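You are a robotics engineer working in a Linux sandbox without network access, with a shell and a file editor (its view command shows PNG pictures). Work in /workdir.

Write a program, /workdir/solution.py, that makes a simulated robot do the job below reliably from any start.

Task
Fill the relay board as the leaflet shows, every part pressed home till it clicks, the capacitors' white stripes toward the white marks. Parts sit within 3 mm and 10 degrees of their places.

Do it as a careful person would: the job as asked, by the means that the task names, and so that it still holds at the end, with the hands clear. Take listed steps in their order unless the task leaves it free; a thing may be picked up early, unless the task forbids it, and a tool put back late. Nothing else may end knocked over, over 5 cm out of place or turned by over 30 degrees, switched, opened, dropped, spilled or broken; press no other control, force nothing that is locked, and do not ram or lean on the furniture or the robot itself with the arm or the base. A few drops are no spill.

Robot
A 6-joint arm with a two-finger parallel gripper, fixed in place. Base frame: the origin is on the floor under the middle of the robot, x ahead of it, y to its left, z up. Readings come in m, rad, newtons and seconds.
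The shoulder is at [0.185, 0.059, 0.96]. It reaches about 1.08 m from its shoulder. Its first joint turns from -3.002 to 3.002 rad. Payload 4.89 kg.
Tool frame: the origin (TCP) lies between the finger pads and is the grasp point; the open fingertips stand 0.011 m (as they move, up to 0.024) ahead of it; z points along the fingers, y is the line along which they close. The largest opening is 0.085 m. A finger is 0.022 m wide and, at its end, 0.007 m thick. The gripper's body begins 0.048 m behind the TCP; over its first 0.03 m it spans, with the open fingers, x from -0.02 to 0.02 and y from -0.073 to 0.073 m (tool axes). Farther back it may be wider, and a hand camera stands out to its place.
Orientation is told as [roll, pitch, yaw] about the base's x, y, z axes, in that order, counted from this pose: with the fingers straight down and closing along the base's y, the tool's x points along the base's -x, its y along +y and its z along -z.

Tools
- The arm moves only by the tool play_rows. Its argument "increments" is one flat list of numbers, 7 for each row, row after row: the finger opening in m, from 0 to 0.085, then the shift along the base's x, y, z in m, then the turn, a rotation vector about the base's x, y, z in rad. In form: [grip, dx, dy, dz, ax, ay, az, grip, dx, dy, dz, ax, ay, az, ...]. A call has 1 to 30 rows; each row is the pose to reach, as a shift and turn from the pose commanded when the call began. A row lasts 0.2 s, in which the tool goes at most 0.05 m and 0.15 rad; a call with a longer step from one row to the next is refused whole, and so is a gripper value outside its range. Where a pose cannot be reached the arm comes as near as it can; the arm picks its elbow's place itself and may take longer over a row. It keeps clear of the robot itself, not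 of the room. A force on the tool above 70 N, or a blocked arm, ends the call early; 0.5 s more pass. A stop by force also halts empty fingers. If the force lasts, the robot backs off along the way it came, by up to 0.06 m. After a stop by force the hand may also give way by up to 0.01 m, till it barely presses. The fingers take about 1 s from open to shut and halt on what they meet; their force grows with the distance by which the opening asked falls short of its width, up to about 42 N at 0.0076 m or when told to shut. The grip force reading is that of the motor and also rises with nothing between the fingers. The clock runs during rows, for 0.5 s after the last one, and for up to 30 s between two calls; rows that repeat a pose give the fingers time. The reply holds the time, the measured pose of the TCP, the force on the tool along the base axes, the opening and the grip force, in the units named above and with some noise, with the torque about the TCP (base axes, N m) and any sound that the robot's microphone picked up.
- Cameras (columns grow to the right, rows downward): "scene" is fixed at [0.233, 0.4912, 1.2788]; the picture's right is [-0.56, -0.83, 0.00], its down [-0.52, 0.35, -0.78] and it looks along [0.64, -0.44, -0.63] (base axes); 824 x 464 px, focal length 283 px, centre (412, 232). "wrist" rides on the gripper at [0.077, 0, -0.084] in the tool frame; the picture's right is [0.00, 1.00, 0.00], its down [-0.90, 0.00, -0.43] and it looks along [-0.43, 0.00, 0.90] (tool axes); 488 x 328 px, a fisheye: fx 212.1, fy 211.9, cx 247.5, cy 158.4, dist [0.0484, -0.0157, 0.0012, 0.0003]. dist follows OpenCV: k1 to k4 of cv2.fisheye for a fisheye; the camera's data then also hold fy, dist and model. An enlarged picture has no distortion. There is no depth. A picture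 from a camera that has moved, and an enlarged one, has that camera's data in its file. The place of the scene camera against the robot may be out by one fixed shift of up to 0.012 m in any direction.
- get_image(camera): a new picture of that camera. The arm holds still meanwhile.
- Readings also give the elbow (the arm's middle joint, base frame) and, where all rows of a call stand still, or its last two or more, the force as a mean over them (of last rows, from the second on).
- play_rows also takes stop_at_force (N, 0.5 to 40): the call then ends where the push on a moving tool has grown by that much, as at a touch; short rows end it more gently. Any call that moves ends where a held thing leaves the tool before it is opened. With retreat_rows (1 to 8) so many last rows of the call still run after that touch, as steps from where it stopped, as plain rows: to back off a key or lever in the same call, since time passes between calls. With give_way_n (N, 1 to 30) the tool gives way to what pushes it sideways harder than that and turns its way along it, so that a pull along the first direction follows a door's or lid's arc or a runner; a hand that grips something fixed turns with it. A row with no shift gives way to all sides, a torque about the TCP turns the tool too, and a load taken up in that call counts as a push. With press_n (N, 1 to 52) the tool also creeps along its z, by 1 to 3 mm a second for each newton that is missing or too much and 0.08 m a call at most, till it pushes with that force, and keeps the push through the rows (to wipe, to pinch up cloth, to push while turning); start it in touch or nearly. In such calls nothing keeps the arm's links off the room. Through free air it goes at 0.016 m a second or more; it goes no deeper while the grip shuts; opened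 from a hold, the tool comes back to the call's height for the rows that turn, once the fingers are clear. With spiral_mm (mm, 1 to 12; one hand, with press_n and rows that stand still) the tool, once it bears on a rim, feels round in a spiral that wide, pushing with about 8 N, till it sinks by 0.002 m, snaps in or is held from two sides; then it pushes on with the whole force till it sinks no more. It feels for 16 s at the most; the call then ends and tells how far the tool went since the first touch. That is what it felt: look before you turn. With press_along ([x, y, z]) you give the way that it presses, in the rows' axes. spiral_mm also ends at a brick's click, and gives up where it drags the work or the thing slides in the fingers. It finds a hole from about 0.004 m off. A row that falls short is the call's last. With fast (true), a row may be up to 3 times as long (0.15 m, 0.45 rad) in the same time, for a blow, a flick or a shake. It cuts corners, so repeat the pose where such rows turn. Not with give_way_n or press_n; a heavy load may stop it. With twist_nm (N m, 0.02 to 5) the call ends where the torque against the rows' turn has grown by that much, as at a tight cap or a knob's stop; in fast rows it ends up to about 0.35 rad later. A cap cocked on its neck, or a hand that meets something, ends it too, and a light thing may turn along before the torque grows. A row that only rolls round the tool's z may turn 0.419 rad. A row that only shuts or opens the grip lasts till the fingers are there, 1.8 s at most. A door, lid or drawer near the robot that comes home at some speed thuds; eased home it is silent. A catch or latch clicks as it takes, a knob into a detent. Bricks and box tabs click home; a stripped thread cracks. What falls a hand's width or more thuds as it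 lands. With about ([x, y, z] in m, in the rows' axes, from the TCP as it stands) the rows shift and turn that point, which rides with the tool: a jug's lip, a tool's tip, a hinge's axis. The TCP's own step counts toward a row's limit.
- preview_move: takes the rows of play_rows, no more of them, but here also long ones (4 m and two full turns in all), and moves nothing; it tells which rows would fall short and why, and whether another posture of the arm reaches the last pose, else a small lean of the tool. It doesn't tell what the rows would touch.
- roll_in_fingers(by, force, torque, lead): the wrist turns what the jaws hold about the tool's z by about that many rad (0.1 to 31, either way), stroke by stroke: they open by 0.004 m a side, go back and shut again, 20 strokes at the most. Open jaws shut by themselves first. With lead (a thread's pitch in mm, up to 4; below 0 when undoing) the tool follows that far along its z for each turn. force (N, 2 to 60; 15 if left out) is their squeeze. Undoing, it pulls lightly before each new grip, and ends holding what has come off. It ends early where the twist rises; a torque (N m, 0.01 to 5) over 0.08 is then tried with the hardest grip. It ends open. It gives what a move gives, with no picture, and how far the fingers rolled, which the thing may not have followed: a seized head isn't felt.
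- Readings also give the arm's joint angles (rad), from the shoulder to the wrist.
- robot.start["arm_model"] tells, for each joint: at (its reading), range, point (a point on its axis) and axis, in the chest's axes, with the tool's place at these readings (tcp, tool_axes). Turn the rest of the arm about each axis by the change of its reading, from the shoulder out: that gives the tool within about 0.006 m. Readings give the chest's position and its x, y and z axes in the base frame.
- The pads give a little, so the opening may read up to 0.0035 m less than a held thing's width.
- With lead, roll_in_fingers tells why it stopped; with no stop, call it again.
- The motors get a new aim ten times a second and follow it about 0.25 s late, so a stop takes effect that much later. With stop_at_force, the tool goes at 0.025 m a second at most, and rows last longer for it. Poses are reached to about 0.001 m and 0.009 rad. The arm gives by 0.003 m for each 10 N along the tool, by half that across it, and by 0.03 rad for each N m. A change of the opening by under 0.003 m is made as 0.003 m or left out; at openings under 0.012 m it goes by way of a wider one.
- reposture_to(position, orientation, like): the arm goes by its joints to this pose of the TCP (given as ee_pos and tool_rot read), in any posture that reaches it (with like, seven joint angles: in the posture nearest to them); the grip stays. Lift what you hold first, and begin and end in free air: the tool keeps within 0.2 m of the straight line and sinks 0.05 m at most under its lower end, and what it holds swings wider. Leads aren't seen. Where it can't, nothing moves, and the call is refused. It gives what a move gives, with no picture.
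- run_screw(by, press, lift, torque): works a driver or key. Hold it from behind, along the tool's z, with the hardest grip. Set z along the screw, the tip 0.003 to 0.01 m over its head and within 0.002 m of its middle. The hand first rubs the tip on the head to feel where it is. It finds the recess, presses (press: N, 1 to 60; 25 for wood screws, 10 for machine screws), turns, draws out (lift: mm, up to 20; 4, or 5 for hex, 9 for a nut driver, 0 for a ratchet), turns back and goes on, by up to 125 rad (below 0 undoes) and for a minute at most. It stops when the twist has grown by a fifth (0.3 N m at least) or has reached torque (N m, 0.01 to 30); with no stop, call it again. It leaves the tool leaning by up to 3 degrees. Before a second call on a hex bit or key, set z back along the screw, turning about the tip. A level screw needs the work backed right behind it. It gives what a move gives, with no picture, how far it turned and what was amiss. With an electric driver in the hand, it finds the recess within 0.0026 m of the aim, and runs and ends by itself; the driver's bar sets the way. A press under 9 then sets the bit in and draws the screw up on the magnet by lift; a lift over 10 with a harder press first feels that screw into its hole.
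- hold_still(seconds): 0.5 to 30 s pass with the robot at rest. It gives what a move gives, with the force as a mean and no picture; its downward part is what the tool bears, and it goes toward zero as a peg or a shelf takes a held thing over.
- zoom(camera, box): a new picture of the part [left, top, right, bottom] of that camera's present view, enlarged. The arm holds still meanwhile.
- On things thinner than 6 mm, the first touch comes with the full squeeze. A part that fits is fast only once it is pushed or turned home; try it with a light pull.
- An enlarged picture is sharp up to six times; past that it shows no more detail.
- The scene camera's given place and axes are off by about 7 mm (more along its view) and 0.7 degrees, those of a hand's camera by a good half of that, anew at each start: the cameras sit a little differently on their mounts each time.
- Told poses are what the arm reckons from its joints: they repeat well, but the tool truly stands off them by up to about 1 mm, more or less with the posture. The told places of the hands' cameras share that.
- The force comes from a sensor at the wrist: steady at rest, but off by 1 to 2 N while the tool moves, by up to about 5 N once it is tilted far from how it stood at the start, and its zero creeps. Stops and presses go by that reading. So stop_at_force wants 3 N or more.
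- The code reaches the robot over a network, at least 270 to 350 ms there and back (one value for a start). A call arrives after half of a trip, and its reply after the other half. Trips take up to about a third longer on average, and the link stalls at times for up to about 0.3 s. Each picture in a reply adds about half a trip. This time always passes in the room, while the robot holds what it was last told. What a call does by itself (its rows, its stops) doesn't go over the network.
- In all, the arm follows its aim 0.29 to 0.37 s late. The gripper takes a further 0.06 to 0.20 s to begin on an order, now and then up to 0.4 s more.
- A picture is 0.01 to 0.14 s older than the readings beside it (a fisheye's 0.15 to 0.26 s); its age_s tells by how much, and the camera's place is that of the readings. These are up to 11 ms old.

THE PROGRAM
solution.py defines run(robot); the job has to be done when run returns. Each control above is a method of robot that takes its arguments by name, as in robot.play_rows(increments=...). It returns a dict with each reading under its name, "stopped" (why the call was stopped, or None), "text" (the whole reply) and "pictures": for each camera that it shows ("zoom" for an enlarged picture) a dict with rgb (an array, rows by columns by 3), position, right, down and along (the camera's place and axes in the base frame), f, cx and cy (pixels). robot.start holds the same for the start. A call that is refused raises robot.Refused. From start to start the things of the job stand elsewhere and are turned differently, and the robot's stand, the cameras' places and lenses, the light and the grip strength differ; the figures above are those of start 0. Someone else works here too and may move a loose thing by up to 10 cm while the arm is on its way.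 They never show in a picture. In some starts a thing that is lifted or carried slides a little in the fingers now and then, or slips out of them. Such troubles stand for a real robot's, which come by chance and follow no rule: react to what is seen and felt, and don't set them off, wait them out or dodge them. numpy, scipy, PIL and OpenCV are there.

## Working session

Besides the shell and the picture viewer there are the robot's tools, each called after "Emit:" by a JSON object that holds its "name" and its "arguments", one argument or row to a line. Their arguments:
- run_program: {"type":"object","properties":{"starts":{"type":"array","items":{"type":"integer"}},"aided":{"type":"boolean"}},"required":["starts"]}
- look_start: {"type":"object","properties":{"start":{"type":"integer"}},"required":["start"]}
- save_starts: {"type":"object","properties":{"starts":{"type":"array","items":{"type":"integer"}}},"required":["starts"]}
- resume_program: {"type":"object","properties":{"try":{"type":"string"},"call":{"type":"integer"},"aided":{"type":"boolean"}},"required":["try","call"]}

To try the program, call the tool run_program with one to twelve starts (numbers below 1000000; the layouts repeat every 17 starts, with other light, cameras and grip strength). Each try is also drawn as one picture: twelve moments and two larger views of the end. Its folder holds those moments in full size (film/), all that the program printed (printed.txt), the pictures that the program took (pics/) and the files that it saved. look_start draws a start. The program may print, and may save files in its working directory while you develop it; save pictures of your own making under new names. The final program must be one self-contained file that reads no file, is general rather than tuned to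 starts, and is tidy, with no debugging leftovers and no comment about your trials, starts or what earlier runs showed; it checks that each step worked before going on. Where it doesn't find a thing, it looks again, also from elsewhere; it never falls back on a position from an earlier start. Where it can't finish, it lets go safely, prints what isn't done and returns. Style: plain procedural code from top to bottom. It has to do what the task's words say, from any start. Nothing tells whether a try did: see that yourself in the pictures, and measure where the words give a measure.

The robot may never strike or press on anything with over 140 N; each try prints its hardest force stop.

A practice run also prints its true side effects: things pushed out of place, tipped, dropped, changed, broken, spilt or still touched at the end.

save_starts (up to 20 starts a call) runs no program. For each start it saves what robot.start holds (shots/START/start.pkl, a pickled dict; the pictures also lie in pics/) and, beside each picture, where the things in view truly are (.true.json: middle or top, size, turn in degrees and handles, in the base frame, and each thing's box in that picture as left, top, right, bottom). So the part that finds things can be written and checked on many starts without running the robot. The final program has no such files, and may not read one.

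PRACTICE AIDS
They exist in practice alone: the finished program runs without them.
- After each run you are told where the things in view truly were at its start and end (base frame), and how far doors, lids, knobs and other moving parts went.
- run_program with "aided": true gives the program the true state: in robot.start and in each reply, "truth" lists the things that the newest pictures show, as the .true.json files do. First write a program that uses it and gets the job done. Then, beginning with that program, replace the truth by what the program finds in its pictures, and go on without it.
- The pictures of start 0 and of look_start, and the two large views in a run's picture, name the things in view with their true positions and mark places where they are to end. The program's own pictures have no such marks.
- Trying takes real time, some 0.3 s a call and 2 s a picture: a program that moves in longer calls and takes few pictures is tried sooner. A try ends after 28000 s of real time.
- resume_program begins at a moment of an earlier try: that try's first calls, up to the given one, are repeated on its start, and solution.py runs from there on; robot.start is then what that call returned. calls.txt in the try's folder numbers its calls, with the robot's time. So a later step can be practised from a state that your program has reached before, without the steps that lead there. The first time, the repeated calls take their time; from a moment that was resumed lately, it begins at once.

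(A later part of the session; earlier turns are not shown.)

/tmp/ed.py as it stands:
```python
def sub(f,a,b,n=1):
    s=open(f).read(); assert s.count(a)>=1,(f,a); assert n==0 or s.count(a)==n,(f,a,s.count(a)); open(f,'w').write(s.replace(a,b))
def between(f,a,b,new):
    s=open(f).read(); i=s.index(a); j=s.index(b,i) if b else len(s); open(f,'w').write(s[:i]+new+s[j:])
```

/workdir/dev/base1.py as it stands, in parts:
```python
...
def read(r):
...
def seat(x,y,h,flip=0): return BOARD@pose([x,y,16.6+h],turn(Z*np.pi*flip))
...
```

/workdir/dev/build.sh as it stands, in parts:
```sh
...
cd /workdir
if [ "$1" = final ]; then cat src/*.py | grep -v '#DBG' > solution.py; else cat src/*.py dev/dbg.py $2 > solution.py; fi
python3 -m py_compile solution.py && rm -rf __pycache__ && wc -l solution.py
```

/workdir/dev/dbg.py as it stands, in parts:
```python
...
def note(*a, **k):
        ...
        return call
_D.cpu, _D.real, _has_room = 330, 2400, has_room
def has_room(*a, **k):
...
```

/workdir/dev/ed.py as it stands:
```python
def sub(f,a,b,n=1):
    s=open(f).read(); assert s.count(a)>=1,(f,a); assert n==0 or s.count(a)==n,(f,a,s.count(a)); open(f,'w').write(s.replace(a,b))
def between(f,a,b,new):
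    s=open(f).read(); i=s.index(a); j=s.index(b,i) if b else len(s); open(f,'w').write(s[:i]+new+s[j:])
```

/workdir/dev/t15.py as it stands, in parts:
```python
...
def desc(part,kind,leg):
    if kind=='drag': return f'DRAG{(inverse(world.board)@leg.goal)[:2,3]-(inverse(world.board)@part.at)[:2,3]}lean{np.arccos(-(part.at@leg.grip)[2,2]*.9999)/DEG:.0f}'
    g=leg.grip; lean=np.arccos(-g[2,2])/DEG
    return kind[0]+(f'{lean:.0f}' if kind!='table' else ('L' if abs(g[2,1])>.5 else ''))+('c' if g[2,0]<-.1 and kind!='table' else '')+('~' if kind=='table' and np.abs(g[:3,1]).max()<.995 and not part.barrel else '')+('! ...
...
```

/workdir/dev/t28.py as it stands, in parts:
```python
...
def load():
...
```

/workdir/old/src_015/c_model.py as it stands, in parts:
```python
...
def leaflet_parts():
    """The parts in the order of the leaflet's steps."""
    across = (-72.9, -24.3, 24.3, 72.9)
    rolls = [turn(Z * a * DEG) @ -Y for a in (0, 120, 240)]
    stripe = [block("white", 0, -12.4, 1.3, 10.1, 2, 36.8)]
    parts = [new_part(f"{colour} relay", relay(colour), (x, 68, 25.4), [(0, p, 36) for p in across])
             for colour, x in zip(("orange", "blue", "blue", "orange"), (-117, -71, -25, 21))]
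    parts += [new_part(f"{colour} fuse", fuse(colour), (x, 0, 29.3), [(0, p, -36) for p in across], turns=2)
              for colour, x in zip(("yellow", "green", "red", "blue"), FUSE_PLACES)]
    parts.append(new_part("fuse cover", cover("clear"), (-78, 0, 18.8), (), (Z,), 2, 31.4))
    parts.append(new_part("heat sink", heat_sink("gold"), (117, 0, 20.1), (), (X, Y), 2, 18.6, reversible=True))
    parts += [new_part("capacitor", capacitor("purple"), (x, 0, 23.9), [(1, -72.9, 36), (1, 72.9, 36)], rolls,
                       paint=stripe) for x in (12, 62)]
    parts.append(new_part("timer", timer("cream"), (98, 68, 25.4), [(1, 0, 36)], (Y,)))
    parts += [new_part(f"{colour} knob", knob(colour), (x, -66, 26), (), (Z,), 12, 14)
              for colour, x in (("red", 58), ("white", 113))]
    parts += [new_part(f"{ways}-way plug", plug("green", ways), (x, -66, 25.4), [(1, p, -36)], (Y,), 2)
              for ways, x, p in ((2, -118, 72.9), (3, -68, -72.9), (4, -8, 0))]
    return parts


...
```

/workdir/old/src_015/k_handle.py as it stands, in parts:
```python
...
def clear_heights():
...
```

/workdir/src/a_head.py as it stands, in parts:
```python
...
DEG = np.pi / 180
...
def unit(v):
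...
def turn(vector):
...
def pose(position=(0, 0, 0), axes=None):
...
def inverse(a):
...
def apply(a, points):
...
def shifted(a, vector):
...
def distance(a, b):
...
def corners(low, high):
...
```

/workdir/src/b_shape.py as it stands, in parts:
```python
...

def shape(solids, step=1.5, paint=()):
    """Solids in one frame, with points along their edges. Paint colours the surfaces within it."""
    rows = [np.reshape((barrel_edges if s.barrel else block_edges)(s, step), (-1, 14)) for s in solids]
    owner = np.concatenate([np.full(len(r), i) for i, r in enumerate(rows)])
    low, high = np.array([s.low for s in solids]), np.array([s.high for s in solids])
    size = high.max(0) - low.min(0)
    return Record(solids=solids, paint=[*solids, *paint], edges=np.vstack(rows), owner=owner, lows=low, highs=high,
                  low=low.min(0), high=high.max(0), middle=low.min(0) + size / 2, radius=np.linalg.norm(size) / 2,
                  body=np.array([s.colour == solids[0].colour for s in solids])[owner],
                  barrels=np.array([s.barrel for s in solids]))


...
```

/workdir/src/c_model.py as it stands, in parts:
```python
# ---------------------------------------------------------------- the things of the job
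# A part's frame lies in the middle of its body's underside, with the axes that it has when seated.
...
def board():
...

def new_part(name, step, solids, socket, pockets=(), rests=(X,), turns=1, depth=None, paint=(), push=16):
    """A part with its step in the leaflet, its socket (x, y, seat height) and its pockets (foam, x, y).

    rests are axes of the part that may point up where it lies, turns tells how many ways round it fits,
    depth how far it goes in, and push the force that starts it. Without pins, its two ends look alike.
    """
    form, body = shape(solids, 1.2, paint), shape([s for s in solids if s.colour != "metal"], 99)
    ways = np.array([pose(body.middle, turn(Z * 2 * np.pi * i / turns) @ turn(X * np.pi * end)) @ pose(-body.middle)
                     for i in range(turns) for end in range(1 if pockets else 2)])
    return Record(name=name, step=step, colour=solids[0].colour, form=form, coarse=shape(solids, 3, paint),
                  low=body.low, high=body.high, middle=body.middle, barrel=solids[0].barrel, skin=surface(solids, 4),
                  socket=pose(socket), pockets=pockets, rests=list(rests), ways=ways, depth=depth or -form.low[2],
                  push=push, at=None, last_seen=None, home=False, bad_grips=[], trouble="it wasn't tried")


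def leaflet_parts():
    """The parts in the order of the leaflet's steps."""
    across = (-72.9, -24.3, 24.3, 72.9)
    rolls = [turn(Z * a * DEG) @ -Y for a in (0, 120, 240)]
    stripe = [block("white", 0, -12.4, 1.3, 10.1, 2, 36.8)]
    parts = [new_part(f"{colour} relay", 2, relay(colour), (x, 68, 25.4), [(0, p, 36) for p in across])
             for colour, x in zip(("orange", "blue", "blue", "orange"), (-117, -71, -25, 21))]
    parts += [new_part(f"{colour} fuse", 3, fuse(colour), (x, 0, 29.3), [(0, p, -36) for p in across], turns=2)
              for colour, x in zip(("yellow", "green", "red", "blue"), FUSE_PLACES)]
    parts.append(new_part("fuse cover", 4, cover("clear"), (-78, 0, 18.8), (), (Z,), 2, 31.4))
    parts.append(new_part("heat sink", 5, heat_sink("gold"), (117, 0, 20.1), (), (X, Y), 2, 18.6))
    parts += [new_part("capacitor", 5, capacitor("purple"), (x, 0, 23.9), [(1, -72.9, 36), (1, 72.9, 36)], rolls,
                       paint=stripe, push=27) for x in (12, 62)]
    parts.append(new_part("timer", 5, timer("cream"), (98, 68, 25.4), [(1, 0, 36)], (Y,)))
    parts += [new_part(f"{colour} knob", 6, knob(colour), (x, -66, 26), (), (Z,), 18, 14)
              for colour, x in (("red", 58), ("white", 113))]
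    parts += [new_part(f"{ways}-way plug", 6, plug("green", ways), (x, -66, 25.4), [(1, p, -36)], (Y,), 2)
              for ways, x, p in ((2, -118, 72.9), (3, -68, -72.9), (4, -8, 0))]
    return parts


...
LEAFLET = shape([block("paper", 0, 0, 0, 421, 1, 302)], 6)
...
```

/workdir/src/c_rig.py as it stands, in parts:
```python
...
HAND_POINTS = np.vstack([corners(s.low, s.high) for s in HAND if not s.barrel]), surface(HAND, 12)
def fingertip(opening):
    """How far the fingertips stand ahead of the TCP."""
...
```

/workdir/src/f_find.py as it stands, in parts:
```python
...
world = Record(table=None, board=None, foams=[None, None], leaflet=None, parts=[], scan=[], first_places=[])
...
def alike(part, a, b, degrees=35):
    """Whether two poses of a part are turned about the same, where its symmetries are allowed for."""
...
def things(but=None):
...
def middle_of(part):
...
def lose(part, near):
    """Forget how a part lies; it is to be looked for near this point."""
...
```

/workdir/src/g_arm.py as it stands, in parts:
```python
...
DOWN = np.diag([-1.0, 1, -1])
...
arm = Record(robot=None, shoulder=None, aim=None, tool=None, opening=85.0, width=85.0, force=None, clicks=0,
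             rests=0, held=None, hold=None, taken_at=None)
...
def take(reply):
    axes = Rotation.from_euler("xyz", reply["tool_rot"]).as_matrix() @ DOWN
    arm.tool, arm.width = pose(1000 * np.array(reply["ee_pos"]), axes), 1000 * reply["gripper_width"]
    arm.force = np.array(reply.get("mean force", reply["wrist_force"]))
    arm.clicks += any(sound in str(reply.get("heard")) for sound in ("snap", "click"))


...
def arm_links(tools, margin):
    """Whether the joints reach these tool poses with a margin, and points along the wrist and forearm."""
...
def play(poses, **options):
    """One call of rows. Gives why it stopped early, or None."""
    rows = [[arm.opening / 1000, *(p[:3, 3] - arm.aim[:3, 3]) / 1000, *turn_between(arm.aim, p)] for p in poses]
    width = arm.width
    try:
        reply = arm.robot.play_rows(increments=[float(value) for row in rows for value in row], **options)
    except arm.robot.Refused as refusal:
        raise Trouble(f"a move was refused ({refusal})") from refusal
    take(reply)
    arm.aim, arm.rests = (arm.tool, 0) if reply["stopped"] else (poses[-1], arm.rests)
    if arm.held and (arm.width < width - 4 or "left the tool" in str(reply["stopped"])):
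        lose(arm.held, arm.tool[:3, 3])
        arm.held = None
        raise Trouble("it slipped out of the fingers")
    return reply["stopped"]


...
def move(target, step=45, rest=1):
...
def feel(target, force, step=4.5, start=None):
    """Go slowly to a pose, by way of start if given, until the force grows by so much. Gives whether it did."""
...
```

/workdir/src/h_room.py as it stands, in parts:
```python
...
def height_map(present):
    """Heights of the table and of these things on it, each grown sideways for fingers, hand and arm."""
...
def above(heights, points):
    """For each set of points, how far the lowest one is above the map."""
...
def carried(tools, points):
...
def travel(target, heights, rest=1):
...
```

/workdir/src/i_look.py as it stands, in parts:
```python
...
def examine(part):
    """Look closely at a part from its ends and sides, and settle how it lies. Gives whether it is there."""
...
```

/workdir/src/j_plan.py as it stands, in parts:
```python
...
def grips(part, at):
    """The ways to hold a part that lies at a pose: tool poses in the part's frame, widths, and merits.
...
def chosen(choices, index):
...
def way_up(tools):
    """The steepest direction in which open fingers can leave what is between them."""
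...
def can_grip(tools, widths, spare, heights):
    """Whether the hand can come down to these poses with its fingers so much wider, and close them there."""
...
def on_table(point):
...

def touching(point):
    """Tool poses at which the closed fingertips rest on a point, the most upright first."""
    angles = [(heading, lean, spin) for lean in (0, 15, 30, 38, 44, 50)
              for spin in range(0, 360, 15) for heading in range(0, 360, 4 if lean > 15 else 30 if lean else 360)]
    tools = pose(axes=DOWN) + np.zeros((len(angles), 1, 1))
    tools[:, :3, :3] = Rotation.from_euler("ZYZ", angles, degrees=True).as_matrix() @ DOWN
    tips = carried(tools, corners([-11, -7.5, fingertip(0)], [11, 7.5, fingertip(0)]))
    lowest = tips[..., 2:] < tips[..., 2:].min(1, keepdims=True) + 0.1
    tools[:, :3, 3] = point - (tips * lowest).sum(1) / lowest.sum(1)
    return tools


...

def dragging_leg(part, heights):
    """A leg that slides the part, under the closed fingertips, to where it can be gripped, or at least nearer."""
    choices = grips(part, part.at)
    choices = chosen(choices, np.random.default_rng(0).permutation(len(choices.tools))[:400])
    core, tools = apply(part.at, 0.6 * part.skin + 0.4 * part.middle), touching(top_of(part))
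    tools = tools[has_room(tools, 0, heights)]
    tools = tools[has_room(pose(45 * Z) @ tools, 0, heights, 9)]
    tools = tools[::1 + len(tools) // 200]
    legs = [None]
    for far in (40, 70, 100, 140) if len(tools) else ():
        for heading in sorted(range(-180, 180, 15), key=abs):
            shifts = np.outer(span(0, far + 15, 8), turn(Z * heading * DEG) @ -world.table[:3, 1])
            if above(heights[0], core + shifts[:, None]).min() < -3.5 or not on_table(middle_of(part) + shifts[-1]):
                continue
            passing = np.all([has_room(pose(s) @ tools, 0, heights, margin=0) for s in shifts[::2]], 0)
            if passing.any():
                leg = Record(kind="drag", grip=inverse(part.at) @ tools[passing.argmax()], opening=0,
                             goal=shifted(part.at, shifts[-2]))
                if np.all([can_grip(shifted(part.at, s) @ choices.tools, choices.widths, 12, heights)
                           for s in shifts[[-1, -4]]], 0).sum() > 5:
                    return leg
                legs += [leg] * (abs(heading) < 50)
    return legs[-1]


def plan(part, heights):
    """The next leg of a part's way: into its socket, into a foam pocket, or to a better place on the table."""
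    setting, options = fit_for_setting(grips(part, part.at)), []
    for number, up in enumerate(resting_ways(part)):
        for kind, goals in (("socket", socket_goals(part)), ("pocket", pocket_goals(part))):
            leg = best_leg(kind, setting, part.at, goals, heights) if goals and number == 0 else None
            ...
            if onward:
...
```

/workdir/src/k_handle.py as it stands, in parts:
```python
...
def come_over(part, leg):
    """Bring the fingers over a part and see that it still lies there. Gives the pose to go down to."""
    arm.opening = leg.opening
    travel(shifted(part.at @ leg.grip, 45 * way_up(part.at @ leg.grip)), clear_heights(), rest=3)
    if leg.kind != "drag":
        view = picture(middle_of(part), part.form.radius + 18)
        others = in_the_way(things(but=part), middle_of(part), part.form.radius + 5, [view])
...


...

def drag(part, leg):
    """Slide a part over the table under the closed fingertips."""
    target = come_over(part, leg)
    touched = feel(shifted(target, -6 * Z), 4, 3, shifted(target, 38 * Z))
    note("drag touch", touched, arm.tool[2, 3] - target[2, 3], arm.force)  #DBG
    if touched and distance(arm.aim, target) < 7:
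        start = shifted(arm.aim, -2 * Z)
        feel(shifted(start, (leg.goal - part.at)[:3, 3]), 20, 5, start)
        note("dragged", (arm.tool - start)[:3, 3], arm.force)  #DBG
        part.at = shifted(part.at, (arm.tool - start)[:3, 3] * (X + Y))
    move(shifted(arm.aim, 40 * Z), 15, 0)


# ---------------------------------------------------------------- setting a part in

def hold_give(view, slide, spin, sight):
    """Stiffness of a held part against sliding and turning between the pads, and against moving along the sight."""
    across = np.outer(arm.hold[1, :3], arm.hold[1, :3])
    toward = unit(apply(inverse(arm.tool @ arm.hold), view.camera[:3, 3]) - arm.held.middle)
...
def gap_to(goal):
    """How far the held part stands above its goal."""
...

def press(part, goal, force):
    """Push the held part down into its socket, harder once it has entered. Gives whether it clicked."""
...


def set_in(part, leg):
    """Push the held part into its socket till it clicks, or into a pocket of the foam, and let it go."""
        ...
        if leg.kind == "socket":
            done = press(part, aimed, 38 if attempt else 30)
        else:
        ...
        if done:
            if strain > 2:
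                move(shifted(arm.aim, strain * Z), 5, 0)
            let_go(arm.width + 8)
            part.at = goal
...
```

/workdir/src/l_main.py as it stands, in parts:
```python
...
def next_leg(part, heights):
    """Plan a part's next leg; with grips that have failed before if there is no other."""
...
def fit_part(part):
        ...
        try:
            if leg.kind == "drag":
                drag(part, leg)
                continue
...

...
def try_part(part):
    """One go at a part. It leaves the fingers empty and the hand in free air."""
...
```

View /workdir/v/a.png

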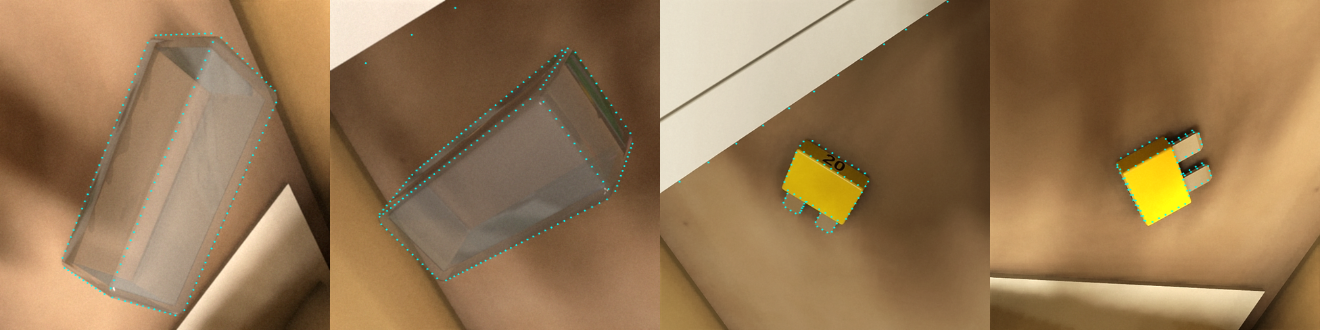

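```bash
cd /workdir; export OMP_NUM_THREADS=1 OPENBLAS_NUM_THREADS=1; cat > /tmp/e.py <<'EOF'
exec(open('/workdir/dev/ed.py').read())
sub('src/g_arm.py','''    arm.force = np.array(reply.get("mean force", reply["wrist_force"]))
    arm.clicks += any(sound in str(reply.get("heard")) for sound in ("snap", "click"))
''','''    arm.force, sounds = np.array(reply["wrist_force"]), str(reply.get("heard"))
    arm.clicks += "snap" in sounds or "click" in sounds
    seated = [part for part in world.parts if part.home]
    if "pop" in sounds and seated:
        min(seated, key=lambda part: distance(part.at, arm.tool)).home = False
''')
sub('src/g_arm.py','''        lose(arm.held, arm.tool[:3, 3])
        arm.held = None
''','''        if not arm.held.home:
            lose(arm.held, arm.tool[:3, 3])
        arm.held = None
''')
sub('src/c_model.py','paint=(), push=16):','paint=()):')
sub('src/c_model.py','''    depth how far it goes in, and push the force that starts it. Without pins, its two ends look alike.''','''    and depth how far it goes in. Without pins, its two ends look alike.''')
sub('src/c_model.py','push=push, at=None','at=None')
sub('src/c_model.py','paint=stripe, push=27)','paint=stripe)')
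between('src/k_handle.py','def press(','def set_in(','''def press(part, goal):
    """Try the held part in its socket. If it enters, push on till it clicks and bears on its seat.

    The arm gives, so it aims beyond the seat. A stop that comes just before the click leaves the hand pulling.
    """
    clicks, tool = arm.clicks, goal @ inverse(arm.hold)
    try:
        stopped = feel(shifted(tool, (part.depth - 7) * Z), 16, 2.5, shifted(tool, (part.depth + 3) * Z))
        note("tried", apply(inverse(goal), (arm.tool @ arm.hold)[:3, 3]), arm.force, stopped, arm.clicks - clicks)  #DBG
        if gap_to(goal) < part.depth - 1.5 or part.name == "capacitor":
            for beyond in (8, 15):
                stopped = feel(shifted(tool, -beyond * Z), 36, 2)
                note("pushed", apply(inverse(goal), (arm.tool @ arm.hold)[:3, 3]), arm.force, stopped, arm.clicks - clicks)  #DBG
                if stopped or arm.clicks > clicks:
                    break
        if stopped and arm.clicks > clicks:
            feel(shifted(arm.aim, -7 * Z), 14, 2)
            note("seated", apply(inverse(goal), (arm.tool @ arm.hold)[:3, 3]), arm.force)  #DBG
    finally:
        if arm.clicks > clicks:
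            part.at, part.home = goal, True
    return part.home


''')
sub('src/k_handle.py','press(part, aimed, 38 if attempt else 30)','press(part, aimed)')
sub('src/k_handle.py','''            if strain > 2:
                move(shifted(arm.aim, strain * Z), 5, 0)
            let_go''','''            if strain > 3:
                move(shifted(arm.aim, (strain - 1.5) * Z), 5, 0)
                note("relaxed", arm.force)  #DBG
            let_go''')
between('src/k_handle.py','def drag(','# ------','''def drag(part, leg):
    """Slide a part over the table under the closed fingertips."""
    target, free = come_over(part, leg), arm.force[2]
    touched = feel(shifted(target, -6 * Z), 4, 3, shifted(target, 38 * Z))
    note("drag touch", touched, arm.tool[2, 3] - target[2, 3], arm.force, free)  #DBG
    if touched and distance(arm.aim, target) < 7:
        for _ in range(3):
            if arm.force[2] - free < 7:
                play([shifted(arm.aim, (arm.force[2] - free - 9) / 3 * Z)] * 2)
                note("bear", arm.tool[2, 3] - target[2, 3], arm.force)  #DBG
        start = arm.tool
        feel(shifted(arm.aim, (leg.goal - part.at)[:3, 3]), 25, 5)
        note("dragged", (arm.tool - start)[:3, 3], arm.force)  #DBG
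        part.at = shifted(part.at, (arm.tool - start)[:3, 3] * (X + Y))
    move(shifted(arm.aim, 40 * Z), 15, 0)


''')
sub('dev/dbg.py','330, 2400','360, 3000')
EOF
python3 /tmp/e.py; cat > dev/x_drag.py <<'EOF'
def do_step(parts, passes):
    if len(parts) < 18: return
    x, y = (round(v / 10) for v in world.board[:2, 3])
    for part in parts:
        if part.at is not None and part.name in ('yellow fuse', 'fuse cover', '2-way plug'):
            leg = plan(part, height_map(things(but=part)))
            if leg and leg.kind == 'drag' and examine(part):
                for k in range(2):
                    leg = next_leg(part, height_map(things(but=part)))
                    if leg.kind != 'drag': break
                    before = part.at; drag(part, leg); want = part.at
                    if not examine(part):
                        part.at = before; examine(part)
                    print(part.name, 'wanted', (want - before)[:3, 3], 'went', None if part.at is None else (part.at - before)[:3, 3])
                    if part.at is None: break
    for i in (0, 4, 5, 10, 12, 16):
        if world.parts[i].at is not None and abs(world.parts[i].at[0, 3]) < 950: try_part(world.parts[i])
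EOF
dev/build.sh dbg dev/x_drag.py; python3 dev/names.py | tail -20
```

```text
1965 solution.py
unused []
long lines [327, 855, 856, 1238, 1267, 1477, 1769, 1824, 1886, 1918, 1921, 1923, 1924, 1925, 1930, 1941, 1948, 1962]
```

Emit:
{"name": "run_program", "arguments": {
  "starts": [5,6,9],
  "aided": true
}}

```text
start 5: the program ran to its end; ended at 897 s after 281 calls; force stops 0; side effects: none; picture: runs/017_start5/film.png
truly, at the start (base frame, m): orange relay middle [0.847, 0.445, 0.751], turned 167.0 degrees; blue relay middle [0.761, 0.486, 0.751], turned -169.0 degrees; blue relay middle [0.68, 0.282, 0.751], turned -92.0 degrees; orange relay middle [0.915, 0.434, 0.751], turned -65.0 degrees; cream timer module middle [0.962, -0.358, 0.748], turned -100.0 degrees; yellow fuse middle [1.035, 0.348, 0.744], turned 43.0 degrees; green fuse middle [0.874, 0.106, 0.746], turned -2.0 degrees; red fuse middle [0.644, 0.343, 0.744], turned 160.0 degrees; blue fuse middle [0.592, 0.417, 0.744], turned 4.0 degrees; clear fuse cover middle [0.88, 0.305, 0.758], turned -123.0 degrees; purple capacitor middle [0.897, -0.021, 0.752], turned 46.0 degrees; purple capacitor middle [0.887, -0.275, 0.752], turned 96.0 degrees; two-way terminal plug middle [0.629, -0.306, 0.747], turned -176.0 degrees; three-way terminal plug middle [0.699, -0.338, 0.747], turned -85.0 degrees; four-way terminal plug middle [0.836, -0.086, 0.749], turned 180.0 degrees; gold heat sink middle [0.909, -0.173, 0.751], turned 5.0 degrees
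truly, at the end (base frame, m): orange relay middle [0.818, 0.196, 0.779], turned -90.0 degrees; blue relay middle [0.761, 0.486, 0.751], turned -169.0 degrees; blue relay middle [0.68, 0.282, 0.751], turned -92.0 degrees; orange relay middle [0.915, 0.434, 0.751], turned -65.0 degrees; cream timer module middle [0.962, -0.358, 0.748], turned -100.0 degrees; yellow fuse middle [1.037, 0.349, 0.744], turned 52.0 degrees; green fuse middle [0.75, 0.169, 0.773], turned 90.0 degrees; red fuse middle [0.644, 0.343, 0.744], turned 160.0 degrees; blue fuse middle [0.592, 0.417, 0.744], turned 4.0 degrees; clear fuse cover middle [0.88, 0.305, 0.758], turned -123.0 degrees; purple capacitor middle [0.75, 0.067, 0.78], turned -90.0 degrees; purple capacitor middle [0.887, -0.275, 0.752], turned 96.0 degrees; two-way terminal plug middle [0.629, -0.306, 0.747], turned -176.0 degrees; three-way terminal plug middle [0.684, 0.148, 0.77], turned -90.0 degrees; four-way terminal plug middle [0.836, -0.086, 0.749], turned 180.0 degrees; gold heat sink middle [0.909, -0.173, 0.751], turned 5.0 degrees
yellow fuse wanted [-137.60   37.00    0.00] went [ 0.40  1.10 -0.00]
yellow fuse wanted [-137.60   36.90    0.00] went [-139.44   -4.69   14.72]
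Not done: the blue relay isn't in its socket (it wasn't tried).
Not done: the blue relay isn't in its socket (it wasn't tried).
Not done: the orange relay isn't in its socket (it wasn't tried).
Not done: the yellow fuse isn't in its socket (no way to its socket was found).
Not done: the red fuse isn't in its socket (it wasn't tried).
Not done: the blue fuse isn't in its socket (it wasn't tried).
Not done: the fuse cover isn't in its socket (it wasn't tried).
Not done: the heat sink isn't in its socket (it wasn't tried).
Not done: the capacitor isn't in its socket (it wasn't tried).
Not done: the timer isn't in its socket (it wasn't tried).
Not done: the red knob isn't in its socket (it wasn't tried).
Not done: the white knob isn't in its socket (it wasn't tried).
Not done: the 2-way plug isn't in its socket (it wasn't tried).
Not done: the 4-way plug isn't in its socket (it wasn't tried).
sim 897s real 1241s cpu 150s calls 281 mem 293

start 6: the program ran to its end; ended at 533 s after 178 calls; force stops 0; side effects: none; picture: runs/017_start6/film.png
truly, at the start (base frame, m): orange relay middle [0.574, 0.489, 0.751], turned -112.0 degrees; blue relay middle [0.753, 0.456, 0.751], turned 13.0 degrees; blue relay middle [0.802, 0.383, 0.751], turned 160.0 degrees; orange relay middle [0.849, 0.385, 0.751], turned -35.0 degrees; cream timer module middle [0.778, -0.141, 0.748], turned -172.0 degrees; yellow fuse middle [0.533, 0.19, 0.748], turned 180.0 degrees; green fuse middle [0.801, 0.123, 0.744], turned 85.0 degrees; red fuse middle [0.574, 0.561, 0.744], turned 160.0 degrees; blue fuse middle [0.798, 0.244, 0.744], turned -170.0 degrees; purple capacitor middle [0.495, 0.101, 0.753], turned 169.0 degrees; purple capacitor middle [0.849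, -0.12, 0.752], turned -23.0 degrees; two-way terminal plug middle [0.691, -0.045, 0.747], turned 110.0 degrees; three-way terminal plug middle [0.761, -0.29, 0.747], turned 158.0 degrees; four-way terminal plug middle [0.859, -0.252, 0.747], turned 144.0 degrees; gold heat sink middle [0.799, 0.057, 0.751], turned 2.0 degrees; small red knob middle [0.497, -0.263, 0.749], turned 11.0 degrees
truly, at the end (base frame, m): orange relay middle [0.718, 0.246, 0.779], turned -90.0 degrees; blue relay middle [0.753, 0.456, 0.751], turned 13.0 degrees; blue relay middle [0.802, 0.383, 0.751], turned 160.0 degrees; orange relay middle [0.849, 0.385, 0.751], turned -35.0 degrees; cream timer module middle [0.718, 0.032, 0.78], turned -90.0 degrees; yellow fuse middle [0.65, 0.241, 0.773], turned 90.0 degrees; green fuse middle [0.65, 0.219, 0.773], turned -90.0 degrees; red fuse middle [0.574, 0.561, 0.744], turned 160.0 degrees; blue fuse middle [0.798, 0.244, 0.744], turned -170.0 degrees; purple capacitor middle [0.65, 0.118, 0.78], turned -90.0 degrees; purple capacitor middle [0.849, -0.12, 0.752], turned -23.0 degrees; two-way terminal plug middle [0.691, -0.045, 0.747], turned 110.0 degrees; three-way terminal plug middle [0.512, 0.182, 0.747], turned -99.0 degrees; four-way terminal plug middle [0.859, -0.252, 0.747], turned 144.0 degrees; gold heat sink middle [0.799, 0.057, 0.751], turned 2.0 degrees; small red knob middle [0.497, -0.263, 0.749], turned 11.0 degrees
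Not done: the blue relay isn't in its socket (it wasn't tried).
Not done: the blue relay isn't in its socket (it wasn't tried).
Not done: the orange relay isn't in its socket (it wasn't tried).
Not done: the red fuse isn't in its socket (it wasn't tried).
Not done: the blue fuse isn't in its socket (it wasn't tried).
Not done: the fuse cover isn't in its socket (it wasn't tried).
Not done: the heat sink isn't in its socket (it wasn't tried).
Not done: the capacitor isn't in its socket (it wasn't tried).
Not done: the red knob isn't in its socket (it wasn't tried).
Not done: the white knob isn't in its socket (it wasn't tried).
Not done: the 2-way plug isn't in its socket (it wasn't tried).
Not done: the 3-way plug isn't in its socket (it slipped out of the fingers).
Not done: the 4-way plug isn't in its socket (it wasn't tried).
sim 533s real 731s cpu 82s calls 178 mem 295

start 9: the program ran to its end; ended at 639 s after 208 calls; force stops 0; side effects: none; picture: runs/017_start9/film.png
truly, at the start (base frame, m): orange relay middle [0.715, 0.254, 0.751], turned 165.0 degrees; blue relay middle [0.629, 0.456, 0.751], turned 85.0 degrees; blue relay middle [0.823, 0.37, 0.751], turned -25.0 degrees; orange relay middle [0.847, 0.095, 0.751], turned -171.0 degrees; cream timer module middle [0.887, -0.343, 0.748], turned 30.0 degrees; yellow fuse middle [0.553, 0.414, 0.744], turned 104.0 degrees; green fuse middle [0.589, 0.236, 0.749], turned 180.0 degrees; red fuse middle [0.577, 0.49, 0.744], turned -111.0 degrees; blue fuse middle [0.835, 0.259, 0.744], turned -84.0 degrees; clear fuse cover middle [0.921, 0.452, 0.758], turned 156.0 degrees; purple capacitor middle [0.874, 0.024, 0.752], turned 168.0 degrees; purple capacitor middle [0.59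, -0.154, 0.752], turned 3.0 degrees; two-way terminal plug middle [0.713, -0.08, 0.751], turned 88.0 degrees; three-way terminal plug middle [0.608, -0.282, 0.747], turned -10.0 degrees; four-way terminal plug middle [0.637, -0.367, 0.747], turned -46.0 degrees; gold heat sink middle [0.891, -0.202, 0.751], turned -159.0 degrees
truly, at the end (base frame, m): orange relay middle [0.715, 0.254, 0.751], turned 165.0 degrees; blue relay middle [0.629, 0.456, 0.751], turned 85.0 degrees; blue relay middle [0.823, 0.37, 0.751], turned -25.0 degrees; orange relay middle [0.768, 0.197, 0.779], turned -90.0 degrees; cream timer module middle [0.768, -0.018, 0.78], turned -90.0 degrees; yellow fuse middle [0.7, 0.191, 0.773], turned 90.0 degrees; green fuse middle [0.7, 0.169, 0.774], turned -90.0 degrees; red fuse middle [0.577, 0.49, 0.744], turned -111.0 degrees; blue fuse middle [0.835, 0.259, 0.744], turned -84.0 degrees; clear fuse cover middle [0.921, 0.452, 0.758], turned 156.0 degrees; purple capacitor middle [0.874, 0.024, 0.752], turned 168.0 degrees; purple capacitor middle [0.7, 0.068, 0.78], turned -90.0 degrees; two-way terminal plug middle [0.711, -0.082, 0.75], turned 92.0 degrees; three-way terminal plug middle [0.634, 0.148, 0.77], turned -90.0 degrees; four-way terminal plug middle [0.637, -0.367, 0.747], turned -46.0 degrees; gold heat sink middle [0.891, -0.202, 0.751], turned -159.0 degrees
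2-way plug wanted [-142.50    1.00    0.00] went [-2.29 -2.33 -0.63]
Not done: the blue relay isn't in its socket (it wasn't tried).
Not done: the blue relay isn't in its socket (it wasn't tried).
Not done: the orange relay isn't in its socket (it wasn't tried).
Not done: the red fuse isn't in its socket (it wasn't tried).
Not done: the blue fuse isn't in its socket (it wasn't tried).
Not done: the fuse cover isn't in its socket (it wasn't tried).
Not done: the heat sink isn't in its socket (it wasn't tried).
Not done: the capacitor isn't in its socket (it wasn't tried).
Not done: the red knob isn't in its socket (it wasn't tried).
Not done: the white knob isn't in its socket (it wasn't tried).
Not done: the 2-way plug isn't in its socket (it wasn't tried).
Not done: the 4-way plug isn't in its socket (it wasn't tried).
sim 639s real 874s cpu 118s calls 208 mem 632
```

```bash
cd /workdir; for s in 5 9; do grep -E "drag|bear" runs/017_start$s/log.txt | head -24 | cut -c1-130; done; for s in 6 9; do grep -E "LEG|tried|pushed|seated|relaxed|heard|TROU" runs/017_start$s/log.txt | cut -c1-110| head -45; done
```

```text
40 LEG yellow fuse drag 65.39 True 0
42 drag touch True -1.10 [0.40 0.60 0.40] -0.70
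43 bear -1.20 [-0.90 0.40 3.60]
44 bear -1.30 [-1.30 0.00 4.80]
45 bear -1.40 [-1.80 -0.10 6.50]
46 dragged [-137.60 37.00 -5.10] [0.00 0.00 -0.70]
57 LEG yellow fuse drag 66.95 True 0
59 drag touch True -1.30 [0.00 0.30 0.10] -0.30
60 bear -1.40 [-1.10 0.00 3.70]
61 bear -1.60 [-1.90 -0.50 6.40]
62 bear -1.60 [-2.20 -0.40 6.70]
63 dragged [-137.60 36.90 -5.30] [0.10 0.20 -0.60]
100 LEG yellow fuse drag 67.30 True 0
102 drag touch True -1.20 [-0.20 0.90 0.10] -0.60
103 bear -1.40 [-1.10 0.00 3.60]
104 bear -1.40 [-1.60 0.20 5.30]
105 bear -1.50 [-2.00 -0.10 6.50]
106 dragged [-137.10 37.00 -5.30] [0.10 0.50 -0.80]
123 LEG yellow fuse drag 67.96 True 0
125 drag touch True -1.10 [0.50 1.30 0.00] -0.20
126 bear -1.30 [-0.90 0.70 3.60]
127 bear -1.40 [-1.80 0.60 6.30]
128 bear -1.40 [-1.80 0.30 6.50]
129 dragged [-137.80 37.00 -5.90] [1.00 0.70 -0.30]
38 LEG 2-way plug drag 90.27 True 0
40 drag touch True 0.90 [0.60 0.10 1.40] 0.30
41 bear 1.00 [-0.90 0.40 7.30]
42 dragged [-142.50 1.00 -2.40] [0.60 0.30 0.10]
37 LEG fuse cover table 60.00 False 28.80
41 LEG orange relay socket 50.00 False 12.00
51 tried [0.18 0.04 5.33] [-2.90 0.40 10.10] False 0
52 heard snap
52 pushed [0.15 0.00 0.48] [-4.90 0.90 21.00] False 1
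53 relaxed [-0.90 0.70 6.20]
60 LEG yellow fuse table 90.00 False 12.00
73 LEG yellow fuse socket 50.00 False 12.00
82 tried [0.54 -0.40 6.23] [0.80 0.30 6.20] False 0
83 heard snap
83 pushed [0.36 -0.25 0.28] [-0.30 0.60 21.90] False 1
84 relaxed [1.40 0.10 7.10]
91 LEG green fuse table 90.00 False 12.00
104 LEG green fuse socket 50.00 False 12.00
114 tried [0.27 0.05 6.40] [-1.20 0.00 5.70] False 0
115 heard snap
115 pushed [0.36 0.30 0.17] [-5.30 0.90 23.30] False 1
116 relaxed [-1.10 0.90 7.10]
122 LEG capacitor socket 50.00 False 12.00
131 tried [0.12 0.20 3.01] [-1.90 0.20 11.10] False 0
132 heard snap
132 pushed [0.08 0.00 -0.46] [-4.00 -0.40 22.40] False 1
133 relaxed [0.90 1.10 5.80]
142 LEG timer pocket 55.00 False 12.00
151 pushed [-0.32 0.37 -0.73] [0.40 1.50 3.80] 0
153 LEG timer socket 0.00 False 12.00
161 tried [-0.02 0.03 4.84] [-1.40 0.80 9.00] False 0
162 heard snap
162 pushed [0.14 0.23 -0.36] [-4.60 0.90 18.00] False 1
163 relaxed [-1.70 0.60 4.90]
169 LEG 3-way plug socket 45.00 False 12.00
176 TROUBLE 3-way plug it slipped out of the fingers
38 LEG 2-way plug drag 90.27 True 0
53 LEG 2-way plug table 90.00 False 12.00
57 LEG orange relay socket 55.00 False 12.00
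67 tried [0.20 0.10 5.12] [0.00 -1.40 10.40] False 0
68 heard snap
68 pushed [0.41 0.32 0.87] [-2.10 -0.50 19.20] False 1
69 relaxed [2.10 -1.10 2.70]
77 LEG yellow fuse socket 50.00 False 12.00
85 tried [0.15 0.24 6.17] [-2.00 2.30 5.40] False 0
86 heard snap
86 pushed [0.14 0.17 -0.05] [-4.80 0.90 21.80] False 1
87 relaxed [-2.20 1.60 7.60]
94 LEG green fuse table 90.00 False 12.00
110 LEG green fuse socket 50.00 False 12.00
120 tried [-0.17 0.15 7.20] [0.70 -1.20 4.20] False 0
121 heard snap
121 pushed [0.22 0.21 0.58] [0.20 -2.30 20.30] False 1
122 relaxed [3.90 -2.20 5.00]
128 LEG capacitor socket 50.00 False 12.00
137 tried [0.10 0.10 7.37] [0.80 -2.10 2.00] True 0
138 heard snap
138 pushed [-0.12 -0.03 0.13] [-3.30 1.20 24.90] False 1
139 relaxed [0.40 -0.90 8.30]
145 LEG timer table 90.00 False 12.00
165 LEG timer pocket 55.00 False 12.00
174 pushed [0.05 -0.52 -2.16] [1.50 1.10 -2.00] 0
176 LEG timer socket 0.00 False 12.00
185 tried [-0.07 0.09 5.70] [-2.90 0.70 10.30] False 0
186 heard snap
186 pushed [-0.27 -0.13 -0.00] [-4.80 0.90 17.20] False 1
187 relaxed [-0.60 -0.10 2.70]
193 LEG 3-way plug socket 45.00 False 12.00
203 tried [-0.09 0.07 4.14] [-1.00 -1.40 11.30] False 0
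204 heard snap
204 pushed [-0.08 0.05 -0.26] [-2.10 -1.50 22.70] False 1
205 relaxed [-0.50 -1.30 7.20]
```

```bash
cd /workdir; export OMP_NUM_THREADS=1 OPENBLAS_NUM_THREADS=1; cat > /tmp/e.py <<'EOF'
exec(open('/workdir/dev/ed.py').read())
between('src/j_plan.py','def touching(','def plan(','''def pushers(part, ahead, heights):
    """Tool poses that put the closed fingertips close behind a part, square to the way ahead; the best first."""
    angles = np.array([(roll, lean, spin) for roll in range(-45, 46, 15) for lean in range(-60, 61, 10)
                       for spin in range(0, 360, 90)])
    angles = angles[np.argsort(abs(angles) @ [3, 1, 0])]
    tools = np.tile(pose(), (len(angles), 1, 1))
    tools[:, :3, :3] = np.c_[ahead, np.cross(Z, ahead), Z] @ Rotation.from_euler("XYZ", angles * DEG).as_matrix() @ DOWN
    tips = carried(tools, corners([-11, -7.5, fingertip(0)], [11, 7.5, fingertip(0)]))
    tools[:, :3, 3] = middle_of(part) * (X + Y) - tips.mean(1) * (X + Y) - tips.min(1) * Z
    low, high = np.percentile(apply(part.at, part.skin)[:, 2], [0, 100])
    for level in (low + 2.5, (low + high) / 2, high - 4):
        found = np.full(tools.shape, np.nan)
        for back in np.arange(part.form.radius + 45, 10, -4):
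            behind = pose(level * Z - back * ahead) @ tools
            free = has_room(behind, 0, heights)
            found[free] = pose(-2 * ahead) @ behind[free]
        yield found[np.isfinite(found[:, 0, 0])]


def pushing_leg(part, heights):
    """A leg that pushes the part over the table to where it can be gripped, or at least nearer."""
    choices, with_part = grips(part, part.at), height_map(things())
    choices = chosen(choices, np.random.default_rng(0).permutation(len(choices.tools))[:400])
    core, last = apply(part.at, 0.6 * part.skin + 0.4 * part.middle), None
    for far in (35, 70, 110, 150):
        for heading in sorted(range(-180, 180, 15), key=abs):
            ahead = turn(Z * heading * DEG) @ -world.table[:3, 1]
            shifts = np.outer(np.arange(5, far + 11, 5), ahead)
            if above(heights[0], core + shifts[:, None]).min() < -3.5 or not on_table(middle_of(part) + shifts[-1]):
                continue
            solved = np.all([can_grip(shifted(part.at, s) @ choices.tools, choices.widths, 12, heights)
                             for s in shifts[[-1, -5]]], 0).sum() > 5
            for tools in pushers(part, ahead, with_part) if solved or last is None else ():
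                tools = tools[has_room(pose(45 * Z) @ tools, 0, with_part, 9)]
                for shift in shifts[::2]:
                    tools = tools[has_room(pose(shift) @ tools, 0, heights, margin=0.05)]
                if len(tools):
                    last = Record(kind="push", grip=inverse(part.at) @ tools[0], opening=0,
                                  goal=shifted(part.at, far * ahead))
                    if solved:
                        return last
                    break
    return last


''')
sub('src/j_plan.py','dragging_leg(part, heights)','pushing_leg(part, heights)')
between('src/k_handle.py','def drag(','# ------','''def push(part, leg):
    """Push a part over the table with the closed fingertips."""
    target, shift = come_over(part, leg), (leg.goal - part.at)[:3, 3]
    touched = feel(target, 4, 3, shifted(target, 38 * Z))
    note("push touch", touched, arm.tool[2, 3] - target[2, 3], arm.force)  #DBG
    if not touched:
        touched = feel(shifted(target, shift + 6 * unit(shift)), 10, 5)
        note("shoved", touched, (arm.tool - target)[:3, 3], arm.force)  #DBG
        part.at = shifted(part.at, (arm.tool - target)[:3, 3] * (X + Y) - 6 * unit(shift))
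        move(shifted(arm.aim, -5 * unit(shift)), 15, 0)
    move(shifted(arm.aim, 45 * Z), 15, 0)


''')
sub('src/k_handle.py','''    travel(shifted(part.at @ leg.grip, 45 * way_up(part.at @ leg.grip)), clear_heights(), rest=3)
    if leg.kind != "drag":
''','''    up = Z if leg.kind == "push" else way_up(part.at @ leg.grip)
    travel(shifted(part.at @ leg.grip, 45 * up), clear_heights(), rest=3)
    if leg.kind != "push":
''')
sub('src/l_main.py','''            if leg.kind == "drag":
                drag(part, leg)''','''            if leg.kind == "push":
                push(part, leg)''')
sub('dev/t15.py',"if kind=='drag'","if kind=='push'")
sub('dev/t15.py',"lean{np.arccos(-(part.at@leg.grip)[2,2]*.9999)/DEG:.0f}'","lean{np.arccos(-(part.at@leg.grip)[2,2]*.9999)/DEG:.0f} y{(part.at@leg.grip)[:3,1]} z{(part.at@leg.grip)[:3,2]} tip{apply(part.at@leg.grip,[0,0,fingertip(0)])-middle_of(part)}'")
EOF
python3 /tmp/e.py; python3 dev/t15.py 5 6 9
```

```text
5 tL>s50 tL>s50 s55 s55 FAIL:yellow fuse(16s) s55! s45c s50 s0 t>s50 s55 s55 p55>s0 s0 s0 s45 s45 s50 24s
6 s50 s55 t>s50 t>s50 tL>s50 tL>s50 s45c t>s50 DRAG[-35.   -60.62]lean42 y[ 0.58 -0.53  0.62] z[ 0.66 -0.15 -0.74] tip[ 39.84 -23.03  22.13]>s15c(5s) s55 s50 s50 p55>s0 s0 s0 tL!>s45c s45 t>p55>s0 19s
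9 s55 t>s50 tL>s50 tL!>s50 s55 tL>s50 s55 s55 s30 t>s50 s50 tL>s55c(4s) t>p50>s0(5s) s0 s0 DRAG[ -0. 110.]lean15 y[0.   0.97 0.26] z[ 0.    0.26 -0.97] tip[-32.45   0.15   5.71]>t>s45(9s) s45 s45 26s
```

```bash
cd /workdir; export OMP_NUM_THREADS=1 OPENBLAS_NUM_THREADS=1; cat > dev/t42.py <<'EOF'
from t4 import *
from t41 import why
s,i=int(sys.argv[1]),int(sys.argv[2])
world.board,world.leaflet,world.foams,ats=pickle.load(open(f'dev/world{s}.pkl','rb')); world.table=world.board; world.parts=leaflet_parts()
for k,(p,at) in enumerate(zip(world.parts,ats)): p.at=at if k>=i else world.board@p.socket
p=world.parts[i]; H=height_map(things(but=p)); m=middle_of(p); print(m,[ (q.name,(middle_of(q)-m)[:2].round()) for q in world.parts if np.linalg.norm(middle_of(q)-m)<220])
print('leaflet',apply(world.leaflet,corners(LEAFLET.low,LEAFLET.high))[:8:1].round())
for spin in (0,30,60,90,120,150,180,210,240,270,300,330):
  print('spin',spin)
  for lean in (30,40,45,50,55,60,65):
    hs=np.arange(-60,61,5); T=np.tile(pose(),(len(hs),1,1)); T[:,:3,:3]=Rotation.from_euler('ZYZ',[(h,-lean,spin) for h in hs],degrees=True).as_matrix()@DOWN
    tips=carried(T,corners([-11,-7.5,fingertip(0)],[11,7.5,fingertip(0)])); T[:,:3,3]=np.r_[m[:2],world.table[2,3]+2.5]-tips.mean(1)*(X+Y)-tips.min(1)*Z
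    a=has_room(T,0,H); b=has_room(T,45,H); r=arm_links(T,.13)[0]
    if a.any(): print('  ',lean,''.join('#' if y else '+' if x else '.' if z else ' ' for x,y,z in zip(a,b,r)))
EOF
python3 dev/t42.py 5 4;  python3 dev/t42.py 6 8
```

```text
[1031.26  344.31  744.92] [('yellow fuse', array([0., 0.])), ('fuse cover', array([-151.,  -40.]))]
leaflet [[ 938.  290.  747.]
 [1088.  290. 1009.]
 [ 938. -131.  747.]
 [1087. -131. 1009.]
 [ 939.  290.  746.]
 [1089.  290. 1009.]
 [ 938. -131.  747.]
 [1088. -131. 1009.]]
spin 0
spin 30
spin 60
spin 90
   40          +...............
   45         +................
spin 120
spin 150
spin 180
spin 210
spin 240
   45         +................
spin 270
   40          +...............
   45         +................
spin 300
spin 330
[968.06 414.35 758.4 ] [('fuse cover', array([0., 0.]))]
leaflet [[830. 339. 734.]
 [983. 340. 995.]
 [830. -82. 735.]
 [982. -81. 996.]
 [831. 339. 734.]
 [984. 340. 994.]
 [830. -82. 735.]
 [983. -81. 995.]]
spin 0
   30         ##...............
   40        ####..............
   45       #####..............
spin 30
   30         ++...............
   40        ++++..............
   45       +++++..............
spin 60
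   30         ++...............
   40        +++...............
   45       ++++...............
spin 90
   40        +.................
   45       ++.................
spin 120
   45       +..................
spin 150
   30         +++........      
   40        +++++.......      
   45       ++++++.......      
   50       +++++........      
   55       +++++.........     
spin 180
   30         ##...      ......
   40        ####..      ......
   45       #####.       ......
   50       #####.        .....
   55       #####.        .....
spin 210
   45       +      ............
spin 240
   30         ++++++...........
   40        +++++++...........
   45        +++++++...........
spin 270
   30         ++++++...........
   40        +++++++...........
   45       ++++++++...........
spin 300
   30         ++++++...........
   40        +++++++...........
   45       ++++++++...........
spin 330
   30         +++..............
   40        +++++.............
   45       ++++++.............
```

```bash
cd /workdir; export OMP_NUM_THREADS=1 OPENBLAS_NUM_THREADS=1; cat > dev/t43.py <<'EOF'
from t4 import *
s,i=5,4
world.board,world.leaflet,world.foams,ats=pickle.load(open(f'dev/world{s}.pkl','rb')); world.table=world.board; world.parts=leaflet_parts()
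for k,(p,at) in enumerate(zip(world.parts,ats)): p.at=at if k>=i else world.board@p.socket
p=world.parts[i]; H=height_map(things(but=p)); m=middle_of(p)
for spin in (180,160,200,0):
  for lean in (40,45,50,55,60,65):
    hs=np.arange(-45,6,5); T=np.tile(pose(),(len(hs),1,1)); T[:,:3,:3]=Rotation.from_euler('ZYZ',[(h,-lean,spin) for h in hs],degrees=True).as_matrix()@DOWN
    tips=carried(T,corners([-11,-7.5,fingertip(0)],[11,7.5,fingertip(0)])); T[:,:3,3]=np.r_[m[:2],world.table[2,3]+2.5]-tips.mean(1)*(X+Y)-tips.min(1)*Z
    r,links=arm_links(T,.13); r0=arm_links(T,0.0)[0]
    print(spin,lean,' '.join(f"{'R' if a else 'r' if a0 else '-'}{int(l):4d}{int(h):5d}|" for a,a0,l,h in zip(r,r0,above(H[2],links),above(H[1],carried(T,HAND_POINTS[1])))))
EOF
python3 dev/t43.py; ls runs/016_start5/ | head; python3 - <<'EOF'
import cv2,glob
f=sorted(glob.glob('/workdir/runs/017_start5/film/*'));print(f)
EOF
```

```text
180 40 - 143   52| - 137   30| - 132   30| - 127   38| - 124   -3| r 120  -11| R  95  -27| R  93  -35| R  91  -42| r  90  -50| -  89  -61|
180 45 - 124   43| - 117   17| - 111   24| - 107   24| - 102    2| R  99   -5| R  74  -18| R  71  -26| r  70  -34| r  68  -42| -  68  -53|
180 50 - 103   34| -  95   11| -  89   11| -  84   17| -  80    9| R  76    1| R  51  -11| R  49  -19| r  47  -27| r  46  -37| -  45  -48|
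180 55 -  80   25| -  72    5| -  65    5| -  60    5| -  56   10| R  52    6| R  50   -1| R  25  -14| r  24  -22| r  23  -30| -  22  -40|
180 60 -  54   15| -  46   -6| -  39   -1| -  34   -1| -  30    3| r  27    3| R  25    0| r   1  -21| r   0  -21| -   0  -26| -  -1  -37|
180 65 -  27    6| -  19  -12| -  12  -12| -   8   -8| -   4   -3| -   2   -3| R   0   -6| r -23  -31| r -24  -31| - -25  -31| - -25  -40|
160 40 - 144   38| - 138   38| - 133   22| - 129    8| - 125    8| r 122  -13| R  96  -21| R  94  -29| R  92  -37| R  91  -45| R  90  -50|
160 45 - 125   32| - 119   29| - 113    2| - 108    2| - 104    2| R 100    8| R  75   -6| R  73  -11| R  71  -24| R  70  -32| R  69  -40|
160 50 - 104   25| -  97   23| -  91    2| -  85  -11| -  81   -5| R  78   -5| R  52    1| R  50  -10| R  49  -20| R  47  -28| R  47  -37|
160 55 -  81   19| -  73   10| -  67   -4| -  61  -18| -  57  -18| R  54  -12| R  51   -6| R  27   -7| R  25  -19| R  24  -25| R  23  -36|
160 60 -  56   12| -  48    4| -  41  -16| -  36  -25| -  32  -25| R  29  -19| R  27  -14| R   3  -11| R   1  -16| R   0  -25| R   0  -36|
160 65 -  29    5| -  20   -1| -  14  -31| -   9  -31| -   6  -31| -   4  -27| R   2  -23| R -21  -19| R -22  -23| R -23  -31| R -23  -41|
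200 40 - 144   38| - 138   38| - 133   38| - 129   38| - 125  -24| r 122  -32| -  96  -40| -  94  -47| -  92  -55| r  91  -66| r  90  -74|
200 45 - 125   32| - 119   32| - 113   32| - 108   32| - 104   -1| r 100  -19| -  75  -27| -  73  -35| -  71  -45| r  70  -53| r  69  -64|
200 50 - 104   25| -  97   25| -  91   25| -  85   25| -  81   25| -  78  -10| -  52  -18| -  50  -26| -  49  -34| r  47  -42| r  47  -52|
200 55 -  81   19| -  73   19| -  67   19| -  61   19| -  57   19| -  54   -3| -  51   -7| -  27  -15| -  25  -23| r  24  -33| r  23  -41|
200 60 -  56   12| -  48   12| -  41   12| -  36   12| -  32   12| -  29  -12| -  27  -12| -   3  -15| r   1  -18| r   0  -25| r   0  -34|
200 65 -  29    5| -  20    5| -  14    5| -   9    5| -   6    5| -   4  -21| -   2  -24| - -21  -24| r -22  -28| r -23  -31| R -23  -34|
0 40 - 143   21| - 137   21| - 132   21| - 127   21| - 124   -3| r 120  -11| R  95  -27| R  93  -35| R  91  -42| R  90  -50| R  89  -61|
0 45 - 124   10| - 117   10| - 111   10| - 107   10| - 102    2| R  99   -5| R  74  -18| R  71  -27| R  70  -34| R  68  -42| R  68  -53|
0 50 - 103   -1| -  95   -1| -  89   -1| -  84   -1| -  80   -1| R  76   -1| R  51  -11| R  49  -39| R  47  -39| R  46  -39| R  45  -48|
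0 55 -  80  -13| -  72  -13| -  65  -13| -  60  -13| -  56  -13| R  52  -13| R  50  -13| R  25  -51| R  24  -51| R  23  -51| R  22  -51|
0 60 -  54  -25| -  46  -25| -  39  -25| -  34  -25| -  30  -25| r  27  -25| R  25  -25| R   1  -62| R   0  -62| R   0  -62| R  -1  -62|
0 65 -  27  -36| -  19  -36| -  12  -36| -   8  -36| -   4  -36| -   2  -36| R   0  -36| R -23  -74| R -24  -74| R -25  -74| R -25  -74|
calls.txt
film
film.png
log.pkl
log.txt
pics
printed.txt
solution.py
['/workdir/runs/017_start5/film/00_0s.png', '/workdir/runs/017_start5/film/01_27s.png', '/workdir/runs/017_start5/film/02_56s.png', '/workdir/runs/017_start5/film/03_115s.png', '/workdir/runs/017_start5/film/04_160s.png', '/workdir/runs/017_start5/film/05_224s.png', '/workdir/runs/017_start5/film/06_302s.png', '/workdir/runs/017_start5/film/07_378s.png', '/workdir/runs/017_start5/film/08_471s.png', '/workdir/runs/017_start5/film/09_593s.png', '/workdir/runs/017_start5/film/10_737s.png', '/workdir/runs/017_start5/film/11_897s.png']
```

Emit:
{"name": "look_start", "arguments": {
  "start": 5
}}

```text
t: 0.0
ee_pos: [0.4646, -0.1871, 1.0801]
tool_rot: [-0.002, 0.0, 0.0]
wrist_force: [0.0, 0.0, 0.0]
wrist_torque: [0.0, 0.0, 0.0]
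gripper_width: 0.0851
finger_force: 0.1
joint angles: [-0.738, -0.148, 0.0, 1.869, 1.723, 1.573, -0.738]
elbow: [0.0178, 0.0468, 1.3799]
chest position: [0.0001, 0.0001, 0.96]
chest axes: [[1.0, -0.0004, 0.0], [0.0004, 1.0, 0.0], [0.0, 0.0, 1.0]]
pictures: runs/018_start5/pics/000_scene.png, runs/018_start5/pics/000_wrist.png
```

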